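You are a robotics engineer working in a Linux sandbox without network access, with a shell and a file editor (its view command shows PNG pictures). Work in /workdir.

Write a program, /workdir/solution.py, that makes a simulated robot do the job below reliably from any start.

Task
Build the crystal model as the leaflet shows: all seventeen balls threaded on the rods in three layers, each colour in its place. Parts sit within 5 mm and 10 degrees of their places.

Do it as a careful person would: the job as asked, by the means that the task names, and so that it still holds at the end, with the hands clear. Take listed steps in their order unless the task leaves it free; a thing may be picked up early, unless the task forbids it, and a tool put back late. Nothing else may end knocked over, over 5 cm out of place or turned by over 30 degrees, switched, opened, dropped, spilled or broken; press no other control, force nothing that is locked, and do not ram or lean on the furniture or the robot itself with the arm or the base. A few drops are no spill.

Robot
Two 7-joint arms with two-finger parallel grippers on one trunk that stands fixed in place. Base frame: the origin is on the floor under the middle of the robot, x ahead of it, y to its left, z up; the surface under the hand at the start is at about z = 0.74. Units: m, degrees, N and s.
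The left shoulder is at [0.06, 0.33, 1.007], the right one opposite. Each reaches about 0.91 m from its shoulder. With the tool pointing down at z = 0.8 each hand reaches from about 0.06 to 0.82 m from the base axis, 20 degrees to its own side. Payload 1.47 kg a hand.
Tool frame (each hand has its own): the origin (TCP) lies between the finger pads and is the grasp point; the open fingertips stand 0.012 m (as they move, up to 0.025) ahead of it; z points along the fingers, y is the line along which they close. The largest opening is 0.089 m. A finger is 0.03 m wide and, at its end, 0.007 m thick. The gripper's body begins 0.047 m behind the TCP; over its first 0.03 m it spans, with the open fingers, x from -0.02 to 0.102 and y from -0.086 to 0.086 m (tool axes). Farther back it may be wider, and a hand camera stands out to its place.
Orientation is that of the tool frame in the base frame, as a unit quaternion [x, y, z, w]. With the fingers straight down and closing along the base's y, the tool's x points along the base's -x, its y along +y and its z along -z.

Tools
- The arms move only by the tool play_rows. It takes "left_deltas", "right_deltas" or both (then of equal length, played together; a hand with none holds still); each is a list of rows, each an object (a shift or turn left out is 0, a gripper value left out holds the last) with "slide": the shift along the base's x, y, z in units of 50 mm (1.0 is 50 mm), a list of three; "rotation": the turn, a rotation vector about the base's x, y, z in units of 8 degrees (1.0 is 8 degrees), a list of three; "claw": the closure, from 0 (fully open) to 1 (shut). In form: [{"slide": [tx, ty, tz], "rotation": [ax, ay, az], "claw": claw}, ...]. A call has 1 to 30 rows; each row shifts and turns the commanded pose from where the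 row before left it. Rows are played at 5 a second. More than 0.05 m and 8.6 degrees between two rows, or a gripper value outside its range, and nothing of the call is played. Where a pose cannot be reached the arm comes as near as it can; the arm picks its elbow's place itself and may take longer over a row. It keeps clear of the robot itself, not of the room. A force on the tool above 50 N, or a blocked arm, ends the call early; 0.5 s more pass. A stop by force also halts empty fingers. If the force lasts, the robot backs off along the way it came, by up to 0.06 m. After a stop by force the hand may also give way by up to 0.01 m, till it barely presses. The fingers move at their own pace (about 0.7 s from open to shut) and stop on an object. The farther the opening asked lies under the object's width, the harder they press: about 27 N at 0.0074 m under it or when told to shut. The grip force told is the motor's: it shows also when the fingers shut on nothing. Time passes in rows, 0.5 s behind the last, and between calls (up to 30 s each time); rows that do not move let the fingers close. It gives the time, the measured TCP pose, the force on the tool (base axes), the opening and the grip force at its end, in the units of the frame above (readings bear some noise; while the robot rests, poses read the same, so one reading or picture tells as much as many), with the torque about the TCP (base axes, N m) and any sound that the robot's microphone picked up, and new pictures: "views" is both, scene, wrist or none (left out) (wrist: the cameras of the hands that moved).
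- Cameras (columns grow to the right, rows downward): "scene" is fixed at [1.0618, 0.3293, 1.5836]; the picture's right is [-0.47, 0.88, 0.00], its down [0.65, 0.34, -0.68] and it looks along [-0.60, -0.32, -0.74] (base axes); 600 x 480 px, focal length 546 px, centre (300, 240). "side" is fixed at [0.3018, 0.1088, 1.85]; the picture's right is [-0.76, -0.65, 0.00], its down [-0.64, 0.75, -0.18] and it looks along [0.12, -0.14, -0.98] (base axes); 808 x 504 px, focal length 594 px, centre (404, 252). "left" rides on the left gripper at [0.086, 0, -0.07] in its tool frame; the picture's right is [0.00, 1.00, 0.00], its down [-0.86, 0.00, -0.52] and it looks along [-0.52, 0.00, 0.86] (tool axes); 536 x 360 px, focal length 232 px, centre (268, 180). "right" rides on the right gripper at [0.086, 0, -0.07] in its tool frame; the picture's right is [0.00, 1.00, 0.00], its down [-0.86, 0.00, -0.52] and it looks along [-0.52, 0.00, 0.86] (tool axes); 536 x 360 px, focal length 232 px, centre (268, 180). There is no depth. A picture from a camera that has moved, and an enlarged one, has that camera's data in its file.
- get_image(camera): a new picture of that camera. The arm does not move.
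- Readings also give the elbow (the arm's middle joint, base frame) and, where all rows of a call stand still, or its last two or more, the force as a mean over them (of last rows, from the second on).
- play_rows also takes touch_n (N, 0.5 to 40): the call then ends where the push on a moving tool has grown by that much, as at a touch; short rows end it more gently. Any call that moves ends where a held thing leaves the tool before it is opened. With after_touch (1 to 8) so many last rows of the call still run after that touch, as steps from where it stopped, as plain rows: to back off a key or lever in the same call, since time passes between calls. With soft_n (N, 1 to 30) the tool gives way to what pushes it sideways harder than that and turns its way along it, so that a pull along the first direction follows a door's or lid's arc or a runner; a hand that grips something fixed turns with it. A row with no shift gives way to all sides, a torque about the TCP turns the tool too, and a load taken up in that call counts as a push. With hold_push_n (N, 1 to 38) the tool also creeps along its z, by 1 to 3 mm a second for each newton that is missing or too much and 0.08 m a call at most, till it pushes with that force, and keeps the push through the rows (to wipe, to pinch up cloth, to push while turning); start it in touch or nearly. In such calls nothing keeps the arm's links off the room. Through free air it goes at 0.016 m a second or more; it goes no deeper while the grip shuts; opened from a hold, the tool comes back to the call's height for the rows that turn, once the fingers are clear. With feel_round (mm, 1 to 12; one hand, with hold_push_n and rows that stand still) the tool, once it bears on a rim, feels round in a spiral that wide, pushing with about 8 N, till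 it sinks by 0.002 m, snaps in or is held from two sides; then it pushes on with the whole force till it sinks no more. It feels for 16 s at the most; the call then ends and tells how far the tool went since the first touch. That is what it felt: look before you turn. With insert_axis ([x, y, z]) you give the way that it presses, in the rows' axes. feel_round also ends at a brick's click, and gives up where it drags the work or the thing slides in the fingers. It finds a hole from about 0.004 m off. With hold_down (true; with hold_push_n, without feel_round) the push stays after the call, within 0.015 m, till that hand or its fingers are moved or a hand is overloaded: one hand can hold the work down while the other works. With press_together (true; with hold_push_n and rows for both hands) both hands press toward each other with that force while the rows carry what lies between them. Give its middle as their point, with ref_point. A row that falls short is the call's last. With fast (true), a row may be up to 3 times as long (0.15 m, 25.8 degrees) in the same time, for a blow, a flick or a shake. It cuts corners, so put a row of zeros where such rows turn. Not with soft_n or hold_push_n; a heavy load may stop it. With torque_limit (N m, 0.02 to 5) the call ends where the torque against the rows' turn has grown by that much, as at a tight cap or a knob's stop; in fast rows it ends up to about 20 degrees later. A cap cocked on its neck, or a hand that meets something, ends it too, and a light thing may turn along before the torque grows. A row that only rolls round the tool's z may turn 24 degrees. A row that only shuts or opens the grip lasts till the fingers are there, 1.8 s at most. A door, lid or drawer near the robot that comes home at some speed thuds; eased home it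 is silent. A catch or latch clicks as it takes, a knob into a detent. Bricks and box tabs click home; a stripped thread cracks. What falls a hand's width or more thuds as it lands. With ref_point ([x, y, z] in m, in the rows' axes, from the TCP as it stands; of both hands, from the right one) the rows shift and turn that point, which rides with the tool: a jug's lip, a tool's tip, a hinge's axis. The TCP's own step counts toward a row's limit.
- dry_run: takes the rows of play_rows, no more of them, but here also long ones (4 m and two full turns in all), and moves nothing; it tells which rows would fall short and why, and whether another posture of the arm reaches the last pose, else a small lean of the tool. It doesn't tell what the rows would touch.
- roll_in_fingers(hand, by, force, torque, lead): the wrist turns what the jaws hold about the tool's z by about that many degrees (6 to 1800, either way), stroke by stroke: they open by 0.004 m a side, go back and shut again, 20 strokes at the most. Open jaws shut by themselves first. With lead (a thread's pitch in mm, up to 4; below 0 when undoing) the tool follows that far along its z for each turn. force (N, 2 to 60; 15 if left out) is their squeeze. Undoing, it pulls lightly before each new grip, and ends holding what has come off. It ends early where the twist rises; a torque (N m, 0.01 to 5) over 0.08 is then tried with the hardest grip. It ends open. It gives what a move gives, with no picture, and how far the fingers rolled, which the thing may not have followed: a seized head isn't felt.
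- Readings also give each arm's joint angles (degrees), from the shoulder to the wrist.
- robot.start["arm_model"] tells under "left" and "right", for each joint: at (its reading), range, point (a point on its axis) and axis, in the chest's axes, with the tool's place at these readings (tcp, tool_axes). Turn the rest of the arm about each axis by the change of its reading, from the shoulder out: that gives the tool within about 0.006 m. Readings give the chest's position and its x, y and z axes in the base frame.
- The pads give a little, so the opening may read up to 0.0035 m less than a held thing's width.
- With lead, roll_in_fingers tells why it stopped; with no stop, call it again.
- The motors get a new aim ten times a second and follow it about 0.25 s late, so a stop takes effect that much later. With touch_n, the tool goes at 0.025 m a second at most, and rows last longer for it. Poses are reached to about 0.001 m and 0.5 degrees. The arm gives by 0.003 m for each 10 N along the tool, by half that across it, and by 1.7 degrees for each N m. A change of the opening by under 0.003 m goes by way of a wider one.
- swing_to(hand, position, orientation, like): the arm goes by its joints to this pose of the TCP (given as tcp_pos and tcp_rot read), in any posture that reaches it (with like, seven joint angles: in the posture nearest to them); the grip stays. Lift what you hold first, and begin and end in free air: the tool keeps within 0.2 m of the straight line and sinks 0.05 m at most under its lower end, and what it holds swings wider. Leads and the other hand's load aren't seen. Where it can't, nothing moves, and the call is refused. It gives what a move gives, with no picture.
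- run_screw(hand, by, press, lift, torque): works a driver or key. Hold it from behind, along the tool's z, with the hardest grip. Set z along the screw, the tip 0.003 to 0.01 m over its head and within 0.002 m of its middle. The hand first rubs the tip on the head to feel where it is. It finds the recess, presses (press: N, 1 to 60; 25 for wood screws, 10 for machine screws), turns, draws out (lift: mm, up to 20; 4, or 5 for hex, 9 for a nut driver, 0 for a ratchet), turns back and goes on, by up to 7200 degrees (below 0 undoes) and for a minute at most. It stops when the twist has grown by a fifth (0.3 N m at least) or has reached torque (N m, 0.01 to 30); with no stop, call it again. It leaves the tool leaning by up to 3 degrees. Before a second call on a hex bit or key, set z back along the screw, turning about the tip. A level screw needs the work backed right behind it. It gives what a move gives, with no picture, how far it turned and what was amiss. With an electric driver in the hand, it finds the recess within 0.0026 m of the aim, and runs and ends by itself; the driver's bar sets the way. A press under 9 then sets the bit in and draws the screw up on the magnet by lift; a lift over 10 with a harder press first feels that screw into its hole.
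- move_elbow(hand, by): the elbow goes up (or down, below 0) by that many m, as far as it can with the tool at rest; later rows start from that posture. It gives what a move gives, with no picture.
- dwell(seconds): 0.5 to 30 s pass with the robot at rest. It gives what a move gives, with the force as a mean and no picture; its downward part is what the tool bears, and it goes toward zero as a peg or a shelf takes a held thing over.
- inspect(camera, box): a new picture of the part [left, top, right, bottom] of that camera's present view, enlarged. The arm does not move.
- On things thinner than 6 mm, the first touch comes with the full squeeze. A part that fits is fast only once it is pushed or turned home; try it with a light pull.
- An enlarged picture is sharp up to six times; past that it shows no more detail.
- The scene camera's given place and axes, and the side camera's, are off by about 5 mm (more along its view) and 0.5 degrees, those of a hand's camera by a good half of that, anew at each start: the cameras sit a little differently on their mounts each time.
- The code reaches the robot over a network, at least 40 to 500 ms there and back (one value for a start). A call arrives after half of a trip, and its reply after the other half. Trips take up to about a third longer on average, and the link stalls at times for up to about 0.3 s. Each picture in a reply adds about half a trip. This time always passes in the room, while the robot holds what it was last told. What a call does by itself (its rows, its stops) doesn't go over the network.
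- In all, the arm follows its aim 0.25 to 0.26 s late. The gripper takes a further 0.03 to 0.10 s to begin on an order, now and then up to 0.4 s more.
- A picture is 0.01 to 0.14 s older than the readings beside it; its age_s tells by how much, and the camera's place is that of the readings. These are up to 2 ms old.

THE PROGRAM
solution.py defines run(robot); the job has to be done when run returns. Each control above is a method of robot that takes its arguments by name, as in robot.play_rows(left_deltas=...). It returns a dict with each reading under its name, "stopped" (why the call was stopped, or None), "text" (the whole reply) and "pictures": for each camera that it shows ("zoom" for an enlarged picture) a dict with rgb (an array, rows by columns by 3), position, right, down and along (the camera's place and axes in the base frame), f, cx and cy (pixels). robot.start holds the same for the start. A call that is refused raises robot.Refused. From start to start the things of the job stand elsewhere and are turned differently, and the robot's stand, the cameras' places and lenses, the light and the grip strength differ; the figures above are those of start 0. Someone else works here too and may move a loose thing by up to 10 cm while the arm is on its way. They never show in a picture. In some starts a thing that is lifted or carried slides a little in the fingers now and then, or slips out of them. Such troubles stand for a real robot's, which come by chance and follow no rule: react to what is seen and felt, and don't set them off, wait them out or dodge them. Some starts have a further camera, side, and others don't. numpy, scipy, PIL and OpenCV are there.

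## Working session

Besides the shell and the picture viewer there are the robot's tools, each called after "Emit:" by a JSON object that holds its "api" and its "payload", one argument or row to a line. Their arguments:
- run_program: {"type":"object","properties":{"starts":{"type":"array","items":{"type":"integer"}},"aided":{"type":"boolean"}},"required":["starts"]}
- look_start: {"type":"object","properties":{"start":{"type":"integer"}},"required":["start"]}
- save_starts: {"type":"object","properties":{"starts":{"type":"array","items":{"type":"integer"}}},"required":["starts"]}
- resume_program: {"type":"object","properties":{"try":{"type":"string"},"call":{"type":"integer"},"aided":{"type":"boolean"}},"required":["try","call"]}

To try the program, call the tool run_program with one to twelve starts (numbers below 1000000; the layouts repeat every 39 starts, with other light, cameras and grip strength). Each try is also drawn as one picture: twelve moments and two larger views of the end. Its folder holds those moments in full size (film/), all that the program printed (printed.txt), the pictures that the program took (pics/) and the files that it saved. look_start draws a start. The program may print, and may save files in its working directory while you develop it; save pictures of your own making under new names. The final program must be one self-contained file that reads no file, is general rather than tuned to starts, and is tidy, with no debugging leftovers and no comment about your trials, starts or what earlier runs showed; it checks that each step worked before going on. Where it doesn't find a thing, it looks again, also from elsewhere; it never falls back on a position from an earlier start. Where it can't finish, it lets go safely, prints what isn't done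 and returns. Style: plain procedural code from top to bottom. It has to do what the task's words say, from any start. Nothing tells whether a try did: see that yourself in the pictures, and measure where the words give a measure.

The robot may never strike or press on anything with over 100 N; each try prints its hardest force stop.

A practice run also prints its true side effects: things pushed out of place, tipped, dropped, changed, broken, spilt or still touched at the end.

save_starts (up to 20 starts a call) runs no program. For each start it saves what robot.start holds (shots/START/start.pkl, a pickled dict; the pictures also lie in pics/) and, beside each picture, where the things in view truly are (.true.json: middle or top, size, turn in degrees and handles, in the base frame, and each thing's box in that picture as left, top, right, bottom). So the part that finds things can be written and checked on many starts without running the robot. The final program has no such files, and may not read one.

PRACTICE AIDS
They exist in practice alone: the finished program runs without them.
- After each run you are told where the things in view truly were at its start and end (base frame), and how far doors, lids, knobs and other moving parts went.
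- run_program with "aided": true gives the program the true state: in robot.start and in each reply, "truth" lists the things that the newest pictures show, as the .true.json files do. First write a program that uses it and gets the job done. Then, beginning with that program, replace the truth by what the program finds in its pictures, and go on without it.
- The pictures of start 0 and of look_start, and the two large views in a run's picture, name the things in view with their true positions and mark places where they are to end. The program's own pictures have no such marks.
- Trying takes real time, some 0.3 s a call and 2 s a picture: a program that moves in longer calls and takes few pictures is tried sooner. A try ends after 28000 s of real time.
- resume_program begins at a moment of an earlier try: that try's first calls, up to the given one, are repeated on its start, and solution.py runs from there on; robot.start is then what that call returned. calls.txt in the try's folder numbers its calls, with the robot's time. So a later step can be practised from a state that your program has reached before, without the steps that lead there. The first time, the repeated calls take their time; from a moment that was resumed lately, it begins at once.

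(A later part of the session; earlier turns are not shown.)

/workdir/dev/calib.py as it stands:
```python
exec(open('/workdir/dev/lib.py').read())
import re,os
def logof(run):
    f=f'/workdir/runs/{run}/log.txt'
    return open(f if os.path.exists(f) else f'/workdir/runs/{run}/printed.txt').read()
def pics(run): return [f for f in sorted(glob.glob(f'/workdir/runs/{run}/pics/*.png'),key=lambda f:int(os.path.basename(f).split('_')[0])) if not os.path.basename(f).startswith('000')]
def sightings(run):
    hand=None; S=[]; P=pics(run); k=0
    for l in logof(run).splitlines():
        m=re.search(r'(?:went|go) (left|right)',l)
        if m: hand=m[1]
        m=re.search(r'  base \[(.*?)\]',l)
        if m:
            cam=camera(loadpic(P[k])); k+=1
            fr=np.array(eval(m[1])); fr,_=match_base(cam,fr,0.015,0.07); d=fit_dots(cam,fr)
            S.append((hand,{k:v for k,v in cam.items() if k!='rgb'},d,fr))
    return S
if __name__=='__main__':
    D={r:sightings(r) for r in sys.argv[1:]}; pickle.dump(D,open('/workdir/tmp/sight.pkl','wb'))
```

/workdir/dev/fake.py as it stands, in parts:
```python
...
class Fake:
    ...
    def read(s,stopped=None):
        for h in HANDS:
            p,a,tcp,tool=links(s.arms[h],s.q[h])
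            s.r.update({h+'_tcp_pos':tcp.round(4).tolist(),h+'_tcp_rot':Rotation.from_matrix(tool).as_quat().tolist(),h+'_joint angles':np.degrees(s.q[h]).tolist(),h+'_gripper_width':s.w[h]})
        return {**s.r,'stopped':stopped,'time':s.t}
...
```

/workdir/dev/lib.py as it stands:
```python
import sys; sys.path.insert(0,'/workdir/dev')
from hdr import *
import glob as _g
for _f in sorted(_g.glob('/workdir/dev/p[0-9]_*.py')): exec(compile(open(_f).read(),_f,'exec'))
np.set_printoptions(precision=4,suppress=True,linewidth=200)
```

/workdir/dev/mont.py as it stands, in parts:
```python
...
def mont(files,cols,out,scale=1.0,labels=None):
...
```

```bash
cd /workdir; wc -l solution.py; cat solution.py | head -c 29000
```

```text
1430 solution.py
"""Builds the crystal model: threads seventeen balls on the ten rods, layer by layer, as the leaflet shows.

The hands' cameras first find the rods and the leaflet. Then, for each step, a hand looks at a ball closely, takes
it, measures how its bore lies in the fingers, feels it onto the rod, lets it slide down and checks that it sits.
The wooden base with the rods stands loose on its tray, so it has a frame of its own beside that of the whole kit.

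Lengths are in m and angles in radians. A hand's pose is six numbers: the place of its TCP, how far it leans
about the robot's x and y, and its yaw, which is not wrapped, so that the wrist never turns through its stop.
"""
from dataclasses import dataclass
from types import SimpleNamespace

import cv2
import numpy as np
from scipy.ndimage import median_filter
from scipy.optimize import least_squares
from scipy.spatial.transform import Rotation

HANDS = {"left": 1, "right": -1}
UP = np.array([0.0, 0.0, 1.0])
DOWN = Rotation.from_quat([0, 1, 0, 0])

# A ball: its radius, that of its faceted outline, half its length along the bore, and the bore's rims (radius, level).
RADIUS = 0.02
OUTLINE = 0.01983
HALF_BORE = 0.0195
OUTER_RIM, INNER_RIM = (0.0046, 0.01946), (0.003, 0.0179)

# The kit, measured from the foot of its middle rod; x points away from the label.
PITCH = 0.041
BLUE_RODS = [(0.0, 0.0, 0.0)] + [(PITCH * np.cos(a), PITCH * np.sin(a), 0.0)
                                 for a in np.radians([30, -30, 90, -90, 150, -150])]
ORANGE_RODS = [(PITCH * np.cos(a) / 3 ** 0.5, PITCH * np.sin(a) / 3 ** 0.5, 0.0) for a in np.radians([60, -60, 180])]
ROD_LENGTH = 0.1083
ROD_RADIUS = 0.0025
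DOT_RADIUS = 0.007
LABEL = [(-0.075, y, 0.0) for y in (-0.04, -0.02, 0.0, 0.02, 0.04)]
PEGS = [(x, side * y, -0.004) for x in (-0.075, 0.0, 0.075) for y in (0.136, 0.205, 0.2745) for side in (1, -1)]
TABLE_LEVEL, TRAY_LEVEL = -0.0234, -0.0154
TRAY_HALF = np.array([0.119, 0.329])
BASE_MIDDLE, BASE_HALF = np.array([-0.0079, 0, 0]), np.array([0.0791, 0.0774])
# Its tray and handles as blocks: x and y of the middle, half length, half width, level of the top.
BLOCKS = [(0, 0, *TRAY_HALF, TRAY_LEVEL), (0, 0.325, 0.051, 0.007, 0.001), (0, -0.325, 0.051, 0.007, 0.001)]
# The bench around it.
BENCH_SIDE = 0.59
BENCH = ((-0.46, 0.35), (-BENCH_SIDE, BENCH_SIDE))
TABLE_HEIGHT = 0.74

# The leaflet's steps: the rod, the colour, and how high the ball's middle comes to rest.
STEPS = ([(rod, "blue", 0.0195) for rod in BLUE_RODS] + [(rod, "orange", 0.0517) for rod in ORANGE_RODS]
         + [(rod, "blue", 0.084) for rod in BLUE_RODS[:-1]] + [(BLUE_RODS[-1], "white", 0.084)])
# The leaflet itself: how far it leans back, its size, and its blue patches (along its foot, up the sheet, radius).
LEAFLET_LEAN = np.radians(28)
LEAFLET_SIZE = (0.425, 0.31)
LEAFLET_PATCHES = np.array([(-0.137, 0.072, 0.036), (-0.001, 0.09, 0.038), (-0.001, 0.219, 0.017),
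                            (0.13, 0.089, 0.013), (0.08, 0.125, 0.012), (-0.052, 0.263, 0.012)])

# The hand: its openings, where its fingertips end, and how far past a ball's middle they may reach.
WIDE, AROUND_BALL, LET_GO, HOLDING, SQUEEZE = 0.0887, 0.054, 0.05, 0.035, 0.028
FINGERTIP = 0.0235
GRIP_DEPTHS = (0.014, 0.011, 0.008)
GRIP_PITCHES = np.radians([-36, -24, -12, 0, 12, 24, 33, 45, 53, 61])

# The arm: its links, and the room that its elbow needs.
UPPER_ARM, FOREARM, FOREARM_KINK = 0.298, 0.351, np.radians(12.7)
WRIST_BEHIND, WRIST_ASIDE = 0.247, 0.076
ELBOW_ROOM = 0.14

# How often a step is tried, and how often its ball may miss the seat.
ATTEMPTS, MISSES = 16, 3

# The motions: heights over a ball and over a rod's tip, how far a rod is to be in the bore, and speeds.
HOVER, OVER_ROD = 0.05, 0.012
LEAST_INSERTION, FULL_INSERTION = 0.0055, 0.012
FREE_SPEED, CARRY_SPEED, TURN_SPEED = 0.22, 0.13, np.radians(38)
ROW_TIME = 0.2


@dataclass(eq=False)
class Ball:
    """A loose ball as far as it is known.

    Doubt is how far off its middle may be, sure how plainly it showed. Its bore is taken as upright till it has been
    looked at closely, and is None if no mouth showed then; blind holds the directions from which none did.
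    """
    middle: np.ndarray
    colour: str
    doubt: float = np.inf
    sure: float = 0.0
    bore: tuple = (0, 0, 1)
    blind: tuple = ()


class Stuck(Exception):
    """The job can't be carried on; the message says why."""


# ---------------------------------------------------------------- pictures

def unit(v):
    v = np.asarray(v, float)
    return v / np.linalg.norm(v, axis=-1, keepdims=True)


def across(axis):
    """Two unit vectors square to each other and to the axis (or to each of many axes)."""
    first = unit(np.cross(axis, [0.61, 0.79, 0.02]))
    return first, np.cross(axis, first)


def grid(*ranges):
    """All combinations of the given values, one to a row."""
    return np.stack(np.meshgrid(*ranges, indexing="ij"), -1).reshape(-1, len(ranges))


def steps(reach, step):
    """Values a step apart, from minus to plus the reach."""
    return np.arange(-reach, reach + 1e-9, step)


def circle(count):
    angle = np.arange(count) * 2 * np.pi / count
    return np.stack([np.cos(angle), np.sin(angle)], 1)


def camera(picture):
    """A picture, slightly smoothed, with its camera's data."""
    return {"rgb": cv2.GaussianBlur(picture["rgb"].astype(np.float32), (0, 0), 0.8),
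            "eye": np.array(picture["position"]),
            "axes": np.stack([picture["right"], picture["down"], picture["along"]], 1),
            "f": picture["f"],
            "centre": np.array([picture["cx"], picture["cy"]]) - 0.5}


def remounted(cam, mount):
    """The camera, corrected by its mount's shift and turn (in its own axes)."""
    return {**cam, "eye": cam["eye"] + cam["axes"] @ mount[:3], "axes": cam["axes"] @ cv2.Rodrigues(mount[3:])[0]}


def project(cam, points):
    local = (points - cam["eye"]) @ cam["axes"]
    return cam["centre"] + cam["f"] * local[..., :2] / np.maximum(local[..., 2:], 1e-3)


def in_picture(cam, points, border=0):
    pixel = project(cam, points)
    return ((pixel >= border) & (pixel < np.array(cam["rgb"].shape[1::-1]) - border)).all(-1)


def sample(image, pixels):
    """The image's values at a grid of pixels (rows by columns by 2)."""
    return cv2.remap(image, pixels.astype(np.float32), None, cv2.INTER_LINEAR, borderMode=cv2.BORDER_REPLICATE)


def tints(rgb):
    """How blue, how orange and how wood-brown each colour is, from 0 to 1."""
    red, green, blue = np.moveaxis(rgb + 4.0, -1, 0)
    warm = np.log(red / blue)
    redness = np.log(red / green)
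    is_blue = np.clip((-warm - 0.25) / 0.3, 0, 1) * np.clip((np.log(blue / green) - 0.1) / 0.15, 0, 1)
    is_orange = np.clip((warm - 0.7) / 0.3, 0, 1) * np.clip((redness - 0.45) / 0.15, 0, 1)
    is_wood = np.clip((warm - 0.45) / 0.2, 0, 1) * (1 - is_orange)
    return {"blue": is_blue, "orange": is_orange, "wood": is_wood}


def fit_ring(edges, radii, slack, stretch):
    """Fits a circle to edge strengths given along spokes (spokes by radii; radius 1 is the expected one).

    Its middle may lie slack off, its radius stretch. Gives the shift, the radius and the share of spokes that agree.
    """
    spokes = circle(len(edges))
    step = radii[1] - radii[0]
    strong = np.sqrt(np.maximum(edges, 0) / (np.percentile(edges.max(1), 60) + 1e-9)).clip(0, 1)
    candidates = grid(steps(slack, 2 * step), steps(slack, 2 * step), 1 + steps(stretch, step))

    def curve(ring):
        along = ring[..., :2] @ spokes.T
        aside = (ring[..., :2] ** 2).sum(-1, keepdims=True) - along ** 2
        return along + np.sqrt(np.maximum(ring[..., 2:] ** 2 - aside, 0))

    rows = np.arange(len(edges))
    index = np.rint((curve(candidates) - radii[0]) / step).astype(int).clip(0, len(radii) - 1)
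    ring = candidates[np.argmax(strong[rows, index].sum(1))]
    design = np.column_stack([spokes, np.ones(len(edges))])
    for reach in (3.5, 2.5):
        near = np.abs(radii - curve(ring)[:, None]) < reach * step
        peak = np.where(near, edges, -np.inf).argmax(1).clip(1, len(radii) - 2)
        before, top, after = edges[rows, peak - 1], edges[rows, peak], edges[rows, peak + 1]
        good = (top > before) & (top >= after) & (strong[rows, peak] > 0.35)
        if good.mean() < 0.25:
            return ring[:2], ring[2], 0.0
        found = radii[peak] + step * 0.5 * (after - before) / np.maximum(2 * top - before - after, 1e-9)
        for _ in range(4):
            miss = np.where(good, found - curve(ring), 0)
            weighted = design.T * good / (1 + (miss / (0.6 * step)) ** 2)
            ring = ring + np.linalg.solve(weighted @ design + 0.05 * np.eye(3), weighted @ miss)
    return ring[:2], ring[2], np.mean(good & (np.abs(curve(ring) - found) < 1.2 * step))


def fit_ball(cam, guess, slack=0.25, stretch=0.1):
    """The middle of the ball near the guess, from its outline, and the share of the outline that was seen."""
    middle = np.array(guess, float)
    for leeway, growth in ((slack, stretch), (0.04, 0.04)):
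        distance = np.linalg.norm(middle - cam["eye"])
        ray = (middle - cam["eye"]) / distance
        spread = np.tan(np.arcsin(OUTLINE / distance))
        sides = np.array(across(ray)) * spread
        step = np.clip(0.45 / (spread * cam["f"]), 0.008 if leeway < 0.1 else 0.015, 0.04)
        count = int((1.5 * leeway + growth) / step) + 5
        radii = 1 + step * np.arange(-count, count + 1)
        colours = sample(cam["rgb"], project(cam, cam["eye"] + ray + (circle(72) @ sides)[:, None] * radii[:, None]))
        slopes = np.gradient(colours, axis=1)
        shading = median_filter(slopes, (1, 2 * round(6 / (step * spread * cam["f"])) + 1, 1), mode="nearest")
        edges = np.linalg.norm(slopes - shading, axis=2) / np.sqrt(colours.mean(2) + 20)
        shift, size, share = fit_ring(edges, radii, leeway, growth)
        middle = cam["eye"] + unit(ray + shift @ sides) * OUTLINE / np.sin(np.arctan(spread * size))
    return middle, share


def ball_colour(cam, middle):
    """The colour of the ball at this place, or None if it has none of the three."""
    sides = np.array(across(unit(middle - cam["eye"]))) * RADIUS
    points = middle + (circle(16) @ sides)[:, None] * np.array([[0.3], [0.55], [0.8]])
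    colours = sample(cam["rgb"], project(cam, points))
    tint = {name: value.mean() for name, value in tints(colours).items()}
    for name in ("blue", "orange"):
        if tint[name] > 0.5:
            return name
    pale = sum(tint.values()) < 0.45 and np.percentile(colours.mean(2), 30) > 0.5 * np.median(cam["rgb"][::8, ::8])
    return "white" if pale else None


def edge_field(cam, blur, floor):
    """A picture's sharp edges as vectors of doubled angle, so that an edge counts whichever side is the brighter.

    Their length nears 1 where an edge stands out from the picture's grain by far more than the floor.
    """
    image = 20 * np.sqrt(cam["rgb"] + 8)
    image -= cv2.GaussianBlur(image, (0, 0), 2.5)
    right, down = (cv2.Sobel(image, cv2.CV_32F, *order, scale=0.125) for order in ((1, 0), (0, 1)))
    field = np.dstack([(right ** 2 - down ** 2).sum(2), 2 * (right * down).sum(2), (right ** 2 + down ** 2).sum(2)])
    field = cv2.GaussianBlur(field, (0, 0), blur)
    return field[..., :2] / (field[..., 2:] + floor * (np.median(field[..., 2]) + 0.01))


def agreement(cam, field, rings):
    """How well a picture's edges run along rings of points (rings by points by 3), at each point: up to 1."""
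    pixels = project(cam, rings).astype(np.float32)
    tangents = (np.roll(pixels, 1, 1) - np.roll(pixels, -1, 1)).view(np.complex64)[..., 0] ** 2
    return -(sample(field, pixels).view(np.complex64)[..., 0] * tangents.conj()).real / (np.abs(tangents) + 1e-9)


def find_bore(cam, middle, shaded=(0, 0, 0)):
    """The direction from a ball's middle to the mouth of its bore in a close-up; None if no mouth shows.

    The two sides of the ball that lie along the shaded direction are left out.
    """
    best = facing = unit(cam["eye"] - middle)
    horizon = RADIUS / np.linalg.norm(cam["eye"] - middle)
    rough, fine = (1.3, 0.03, 1.2, 2, 0.42), (0.1, 0.006, 0.5, 30, -1)
    for reach, step, blur, floor, needed in (rough, fine):
        field = edge_field(cam, blur, floor)
        offsets = grid(steps(reach, step), steps(reach, step))
        angle = np.linalg.norm(offsets, axis=1, keepdims=True)
        axes = np.cos(angle) * best + np.sinc(angle / np.pi) * offsets @ np.array(across(best))
        axes = axes[(axes @ facing > horizon + 0.2) & (np.abs(axes @ shaded) < 0.7)]
        spokes = circle(24) @ np.stack(across(axes), 1)
        outer, inner = (agreement(cam, field, middle + level * axes[:, None] + radius * spokes)
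                        for radius, level in (OUTER_RIM, INNER_RIM))
        inner_shown = (axes[:, None] - spokes) @ facing > horizon
        scores = (outer + inner * inner_shown).sum(1) / (1 + inner_shown).sum(1)
        if scores.max() < needed:
            return None
        best = axes[np.argmax(scores)]
    return best


def at_height(cam, point, height):
    """Where the line of sight through a point reaches this height."""
    return cam["eye"] + (point - cam["eye"]) * (height - cam["eye"][2]) / (point - cam["eye"])[..., 2:]


def outlines(cam, middles, count):
    """So many points on the outline of a ball at each of these places."""
    return middles[:, None] + OUTLINE * circle(count) @ np.stack(across(unit(middles - cam["eye"])), 1)


def trace_outline(cam, field, place):
    """The ball's middle near this place whose outline a picture's edges follow best, and how surely (up to 1)."""
    nearby = place + grid(steps(0.003, 0.001), steps(0.003, 0.001), steps(0.002, 0.002))
    arcs = agreement(cam, field, outlines(cam, nearby, 72)).reshape(len(nearby), 12, 6).mean(2)
    best = np.argmax(arcs.sum(1))
    # The faintest arcs count the most: a chance pattern seldom closes the ring.
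    return nearby[best], np.average(np.sort(arcs[best]), weights=np.repeat([3, 1], 6))


def spot_balls(cam, places, allowed):
    """What looks like a ball at the allowed ones of a grid of places: the middle, colour and sureness of each."""
    shown = allowed & in_picture(cam, places, 6)
    if not shown.any():
        return []
    field = edge_field(cam, 0.8, 3)
    roundness = np.zeros(shown.shape, np.float32)
    roundness[shown] = np.concatenate([agreement(cam, field, outlines(cam, some, 24)).mean(1)
                                       for some in np.array_split(places[shown], shown.sum() // 2000 + 1)])
    balls = []
    for place in places[(roundness > 0.35) & (roundness == cv2.dilate(roundness, np.ones((15, 15))))]:
        middle, sure = trace_outline(cam, field, place)
        colour = ball_colour(cam, middle) if sure > 0.25 else None
        if colour and (colour != "white" or sure > 0.37):
            balls.append((middle, colour, sure))
    return balls


# ---------------------------------------------------------------- the kit and the leaflet

def from_frame(frame, points):
    """Points of an upright frame (x, y, z, yaw; or of many such frames) in the robot's base frame."""
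    x, y, z = np.moveaxis(np.asarray(points, float), -1, 0)
    x0, y0, z0, yaw = np.moveaxis(frame, -1, 0)[..., None] if frame.ndim > 1 else frame
    cos, sin = np.cos(yaw), np.sin(yaw)
    return np.stack([x0 + cos * x - sin * y, y0 + sin * x + cos * y, z0 + z], -1)


def to_frame(frame, points):
    cos, sin = np.cos(frame[3]), np.sin(frame[3])
    return (points - frame[:3]) @ np.array([[cos, -sin, 0], [sin, cos, 0], [0, 0, 1]])


def warmth(rgb):
    """How much redder than blue each colour is."""
    return np.log((rgb[..., 0] + 4) / (rgb[..., 2] + 4))


def best_frame(layers, frames, points, weights):
    """The frame in which weighted points best match the layers (a camera and an image each), and its score."""
    scores = []
    for some in np.array_split(frames, len(frames) // 4000 + 1):
        placed = from_frame(some, points).astype(np.float32)
        values = sum(sample(image, project(cam, placed)) * in_picture(cam, placed) for cam, image in layers)
        scores.append(values @ weights)
    scores = np.concatenate(scores)
    return frames[np.argmax(scores)], scores.max()


def patch_pattern(patches, spokes):
    """Points inside and around round patches (x, y, radius), with weights for which a plain match scores 1."""
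    rings = [(x + reach * cos, y + reach * sin, sign * radius ** 0.5) for x, y, radius in patches
             for reach, sign in ((0.7 * radius, 1), (1.2 * radius + 0.003, -1)) for cos, sin in circle(spokes)]
    rings = np.array(rings)
    return rings[:, :2], 2 * rings[:, 2] / np.abs(rings[:, 2]).sum()


def spot_base(cams):
    """About where the wooden base stands: the square of its size that is most warmly coloured against its border."""
    rows, columns = np.arange(0.2, 1.05, 0.005), steps(0.65, 0.005)
    points = grid(rows, columns, [TABLE_HEIGHT - TABLE_LEVEL]).reshape(len(rows), len(columns), 3)
    total = 0
    for cam in cams:
        colours = sample(cam["rgb"], project(cam, points))
        warm = (warmth(colours) - np.median(warmth(cam["rgb"]))).clip(0, 0.4) * in_picture(cam, points)
        total = total + cv2.blur(warm, (31, 31)) - cv2.blur(warm, (45, 45))
    return points[np.unravel_index(np.argmax(total), total.shape)]


def match_base(cam, guess, reach, yaws):
    """The kit's frame near a guess, from its blue dots and black label, and how well it matches (up to about 1)."""
    dots, weights = patch_pattern([(x, y, DOT_RADIUS) for x, y, _ in BLUE_RODS], 4)
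    dots = np.column_stack([dots, np.zeros(len(dots))])
    layers, frame = [(cam, -warmth(cam["rgb"]))], np.array(guess)
    rough, fine = (steps(reach, 0.003), steps(min(yaws, np.pi / 6), 0.07)), (steps(0.003, 0.001), steps(0.06, 0.02))
    for shifts, turns in (rough, fine):
        frame, score = best_frame(layers, frame + grid(shifts, shifts, [0], turns), dots, weights)
    if yaws > np.pi / 6:
        # The dots look the same at each sixth of a turn; the label tells which one it is.
        frames = frame + grid([0], [0], [0], np.arange(-2, 4) * np.pi / 3)
        frame, _ = best_frame(layers, frames, LABEL, np.ones(len(LABEL)))
    return frame, score


def match_outline(cam, frame):
    """About where the wooden base stands, near a guess, from its warm outline as seen from above."""
    warm = warmth(cam["rgb"])
    layers = [(cam, (warm - np.median(warm)).clip(0, 0.5))]
    square = circle(96) / np.abs(circle(96)).max(1, keepdims=True)
    for reach, turn, step, gap in ((0.108, 0.6, 0.006, 0.006), (0.008, 0.08, 0.001, 0.002)):
        rims = BASE_MIDDLE + np.vstack([square * (BASE_HALF - gap), square * (BASE_HALF + gap)]) @ np.eye(2, 3)
        frames = frame + grid(steps(reach, step), steps(reach, step), [0], steps(turn, 10 * step))
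        frame, _ = best_frame(layers, frames, rims, np.repeat([1, -1], len(square)))
    return frame


def match_tips(cam, frame):
    """The base's frame close to a guess, from the rods' bright tips, and how plainly they show (up to 1)."""
    tips = np.array(BLUE_RODS + ORANGE_RODS) + (ROD_LENGTH - ROD_RADIUS) * UP
    light = np.sqrt(cam["rgb"][..., :2].mean(2) + 8)
    size = ROD_RADIUS * cam["f"] / np.linalg.norm(from_frame(frame, tips[0]) - cam["eye"])
    spots = cv2.GaussianBlur(light, (0, 0), 0.4 * size) - cv2.GaussianBlur(light, (0, 0), 1.2 * size)
    layers = [(cam, np.tanh(spots / 1.5))]
    for reach, turn, step in ((0.006, 0.06, 0.001), (0.001, 0.02, 0.0002)):
        frames = frame + grid(steps(reach, step), steps(reach, step), [0], steps(turn, 10 * step))
        frame, score = best_frame(layers, frames, tips, np.full(len(tips), 1 / len(tips)))
    return frame, score


def fit_dots(cam, frame):
    """For each blue dot whose outline shows plainly: the rod, and the pixel of its middle."""
    radii = 1 + steps(0.7, 0.03)
    found = []
    for rod in BLUE_RODS:
        middle = from_frame(frame, rod)
        spokes = np.column_stack([circle(48), np.zeros(48)]) * DOT_RADIUS
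        warm = warmth(sample(cam["rgb"], project(cam, middle + spokes[:, None] * radii[:, None])))
        shift, _, share = fit_ring(np.gradient(warm, axis=1), radii, 0.3, 0.12)
        if share > 0.5:
            found.append((rod, project(cam, middle + DOT_RADIUS * np.append(shift, 0))))
    return found


def fit_mounts(sightings, frame):
    """What explains the sightings of the dots best: the kit's frame, each hand's errors, and the typical miss.

    A sighting is a hand, its picture's uncorrected camera, and the dots found in it. A hand's errors are those of its
    camera's mount (six numbers) and its bias: how far off the arm takes the kit to be (three).
    """
    usual_errors = np.tile(np.repeat([0.003, 0.005, 0.0005], 3), 2)

    def misses(values):
        errors = dict(zip(HANDS, values[4:].reshape(2, 9)))
        found = [[(values[2] + TABLE_LEVEL - TABLE_HEIGHT) / 0.005], values[4:] / usual_errors]
        for hand, cam, dots in sightings:
            rods, pixels = map(np.array, zip(*dots))
            places = from_frame(values[:4], rods) + errors[hand][6:]
            found.append((project(remounted(cam, errors[hand][:6]), places) - pixels).ravel() / cam["f"] / 0.0012)
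        return np.concatenate(found)

    fit = least_squares(misses, np.append(frame, np.zeros(18)), loss="soft_l1", x_scale=0.001)
    return fit.x[:4], dict(zip(HANDS, fit.x[4:].reshape(2, 9))), np.median(np.abs(fit.fun))


def match_leaflet(cams, kit):
    """The frame at the middle of the leaflet's foot, somewhere behind the kit, and how well its pictures match."""
    points, weights = patch_pattern(LEAFLET_PATCHES, 6)
    points = points[:, 1:] * [np.sin(LEAFLET_LEAN), 0, np.cos(LEAFLET_LEAN)] + points[:, :1] * [0, 1, 0]
    layers = [(cam, tints(cam["rgb"])["blue"]) for cam in cams]
    frame = np.append(from_frame(kit, [0.22, 0, TABLE_LEVEL]), kit[3])
    for along, aside, turn, step in ((0.1, 0.12, 0.12, 0.01), (0.012, 0.012, 0.06, 0.002)):
        frames = frame + grid(steps(along, step), steps(aside, step), [0], steps(turn, 6 * step))
        frame, score = best_frame(layers, frames, points, weights)
    return frame, score


# ---------------------------------------------------------------- the arms and the room around them

def describe_arm(start, hand):
    """An arm's joints in the base frame, its camera in the tool frame, and the errors that are yet to be measured.

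    These are the camera's mount and the arm's bias at the rods, then the trims that threading teaches: for the aim at
    a rod, and for where a held ball seems to lie.
    """
    model, chest = start["arm_model"][hand], np.array(start["chest axes"])
    tool = Rotation.from_quat(start[hand + "_tcp_rot"]).as_matrix()
    cam = camera(start["pictures"][hand])
    return SimpleNamespace(
        side=HANDS[hand], at=np.radians(model["at"]), range=np.radians(model["range"]),
        axes=unit(model["axis"] @ chest), points=model["point"] @ chest + start["chest position"],
        tcp=model["tcp"] @ chest + start["chest position"], tool=(model["tool_axes"] @ chest).T,
        cam={**cam, "eye": (cam["eye"] - start[hand + "_tcp_pos"]) @ tool, "axes": tool.T @ cam["axes"]},
        mount=np.zeros(6), bias=np.zeros(3), aim_trim=np.zeros(3), grip_trim=np.zeros(3), parked=False)


def rotation(poses):
    """The tool's orientation in a pose, or in each of many."""
    return Rotation.from_rotvec(poses[..., 3:] * [1, 1, 0]) * Rotation.from_rotvec(poses[..., 3:] * UP) * DOWN


def turns_between(poses):
    """The turn from each pose to the next, as a rotation vector."""
    return (rotation(poses[1:]) * rotation(poses[:-1]).inv()).as_rotvec()


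def shifted(poses, shift):
    return poses + np.append(shift, np.zeros(3))


def poses_holding(attitudes, offsets, place):
    """The poses with these leans and yaws (the last three columns) in which a point of the tool is at this place."""
    poses = np.column_stack([np.zeros((len(attitudes), 3)), attitudes[:, -3:]])
    poses[:, :3] = place - rotation(poses).apply(offsets)
    return poses


def easy_yaw(arm, place):
    """The yaw at which the last joint is in the middle of its range: the camera faces away from the shoulder."""
    x, y = place[:2] - arm.points[0, :2]
    return np.arctan2(y, x) + np.pi


def pitched(yaws, pitches):
    """The leans and yaws of a tool that is pitched about its closing line, its camera raised."""
    return np.column_stack([-pitches * np.sin(yaws), pitches * np.cos(yaws), yaws])


def yaws_at(arm, place):
    """The yaws that a hand can take at a place."""
    return easy_yaw(arm, place) + np.radians(steps(150, 10))


def joints_of(job, hand):
    return np.radians(job.reading[hand + "_joint angles"])


def pose_of(job, hand):
    """A hand's pose at the last reading; the last joint's angle tells which turn of the yaw it is."""
    arm, place = job.arms[hand], np.array(job.reading[hand + "_tcp_pos"])
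    turn = Rotation.from_quat(job.reading[hand + "_tcp_rot"]) * DOWN.inv()
    yaw = 2 * np.arctan2(*turn.as_quat()[2:])
    lean = (turn * Rotation.from_rotvec(-yaw * UP)).as_rotvec()
    near = easy_yaw(arm, place) - arm.axes[6] @ arm.tool[:, 2] * joints_of(job, hand)[6]
    return np.array([*place, *lean[:2], near + (yaw - near + np.pi) % (2 * np.pi) - np.pi])


def stretch_and_bend(arm, poses):
    """For each pose, with the elbow up: how far the wrist is from the shoulder, and the sine of its downward bend."""
    fingers = rotation(poses).apply(UP)
    offset = poses[:, :3] - WRIST_BEHIND * fingers - arm.points[0]
    wrist = offset - WRIST_ASIDE * unit(offset - (offset * fingers).sum(1, keepdims=True) * fingers)
    stretch = np.linalg.norm(wrist, axis=1)
    cosine = (stretch ** 2 + FOREARM ** 2 - UPPER_ARM ** 2) / (2 * FOREARM * stretch)
    slope = np.arcsin(wrist[:, 2] / stretch) - np.arccos(cosine.clip(-1, 1)) - FOREARM_KINK
    outward = (fingers[:, :2] * unit(wrist[:, :2])).sum(1)
    return stretch, outward * np.sin(slope) - fingers[:, 2] * np.cos(slope)


def links(arm, joints):
    """The places and axes of the joints at these angles, then the place and axes of the tool."""
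    points, axes, turn, shift = [], [], np.eye(3), np.zeros(3)
    for point, axis, angle in zip(arm.points, arm.axes, joints - arm.at):
        points.append(turn @ point + shift)
        axes.append(turn @ axis)
        step = cv2.Rodrigues(axis * angle)[0]
        shift, turn = shift + turn @ (point - step @ point), turn @ step
    return np.array(points), np.array(axes), turn @ arm.tcp + shift, turn @ arm.tool


def follow(arm, joints, poses):
    """Foresees an arm that takes the least joint motion: at each pose its angles, its joints' places and its miss."""
    for pose, turn in zip(poses, rotation(poses).as_matrix()):
        for _ in range(3):
            points, axes, tcp, tool = links(arm, joints)
            miss = np.append(pose[:3] - tcp, cv2.Rodrigues(turn @ tool.T)[0])
            if np.linalg.norm(miss) < 0.003:
                break
            jacobian = np.vstack([np.cross(axes, tcp - points).T, axes.T])
            joints = joints + jacobian.T @ np.linalg.solve(jacobian @ jacobian.T + 1e-5 * np.eye(6), miss)
        yield joints, points, np.linalg.norm(miss)


def slack(job, arm, joints, points):
    """How far a posture is from its bounds: the joints' stops, a straight arm or wrist, the bench's side, the trunk."""
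    shoulder, elbow, wrist = points[[0, 3, 4]]
    edge = max(arm.side * job.kit[1] + BENCH_SIDE, abs(shoulder[1]) + ELBOW_ROOM + 0.005)
    return np.concatenate([
        joints - arm.range[:, 0] - 0.07, arm.range[:, 1] - joints - 0.07,
        [20 * (0.643 - np.linalg.norm(wrist - shoulder)), joints[5] - 0.12],
        5 * np.array([edge - ELBOW_ROOM - arm.side * elbow[1], edge - 0.08 - arm.side * wrist[1],
                      arm.side * elbow[1] - 0.1, elbow[2] - shoulder[2] + 0.02])])


def end_posture(job, arm, joints, poses, bounds):
    """The angles with which an arm ends after following the poses; None if it can't, smoothly and within bounds."""
    for posture, points, miss in follow(arm, joints, poses):
        if miss > 0.01 or np.abs(posture - joints).max() > 0.5 or (slack(job, arm, posture, points) < bounds).any():
            return None
        joints = posture
    return joints


def elbow_swing(job, hand, poses):
    """The postures by which the elbow should first swing so that the arm follows the poses and doesn't wind itself up.

    None if it can't follow them in any posture.
    """
    arm, joints = job.arms[hand], joints_of(job, hand)
    bounds = np.minimum(0, slack(job, arm, joints, links(arm, joints)[0]) - 0.02)
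    swings = {way: [joints] for way in (-1, 0, 1)}
    best, least = None, np.inf
    for way in (0, *(1, -1) * 7):
        swing = swings[way]
        if way:
            posture, points, _ = list(follow(arm, swing[-1] + 0.4 * way * np
```

```bash
cd /workdir; cat > tmp/m.py <<'E'
exec(open('/workdir/dev/calib.py').read().split("if __name__")[0])
R=sorted(os.path.basename(d) for d in glob.glob('/workdir/runs/026_*'))
mont([pics(r)[-1] for r in R],4,'/workdir/tmp/last.png',0.6,R)
E
python3 tmp/m.py; for r in 402834 407816; do echo == $r; cat runs/026_start$r/printed.txt; grep -n -B6 -A6 dwell runs/026_start$r/calls.txt | cut -c1-220; done; grep -n "dwell" solution.py
```

```text
== 402834
All 17 balls were seen in their places.
141-141 195.5 s play_rows
142-142 196.6 s play_rows
143-143 197.8 s play_rows
144-144 197.9 s inspect
145-145 201.2 s play_rows
146-146 202.5 s play_rows
147:147 208.1 s dwell
148-148 208.2 s get_image
149-149 209.1 s get_image
150-150 209.7 s get_image
151-151 213.0 s play_rows
152-152 213.2 s get_image
153-153 213.4 s inspect
== 407816
All 17 balls were seen in their places.
235-235 323.7 s play_rows
236-236 324.8 s play_rows
237-237 326.0 s play_rows
238-238 326.1 s inspect
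239-239 327.2 s play_rows
240-240 328.4 s play_rows
241:241 334.0 s dwell
242-242 334.1 s get_image
243-243 334.6 s get_image
244-244 335.2 s get_image
245-245 337.2 s play_rows
246-246 337.3 s get_image
247-247 337.5 s inspect
1074:    job.reading = job.robot.dwell(seconds=5)
```

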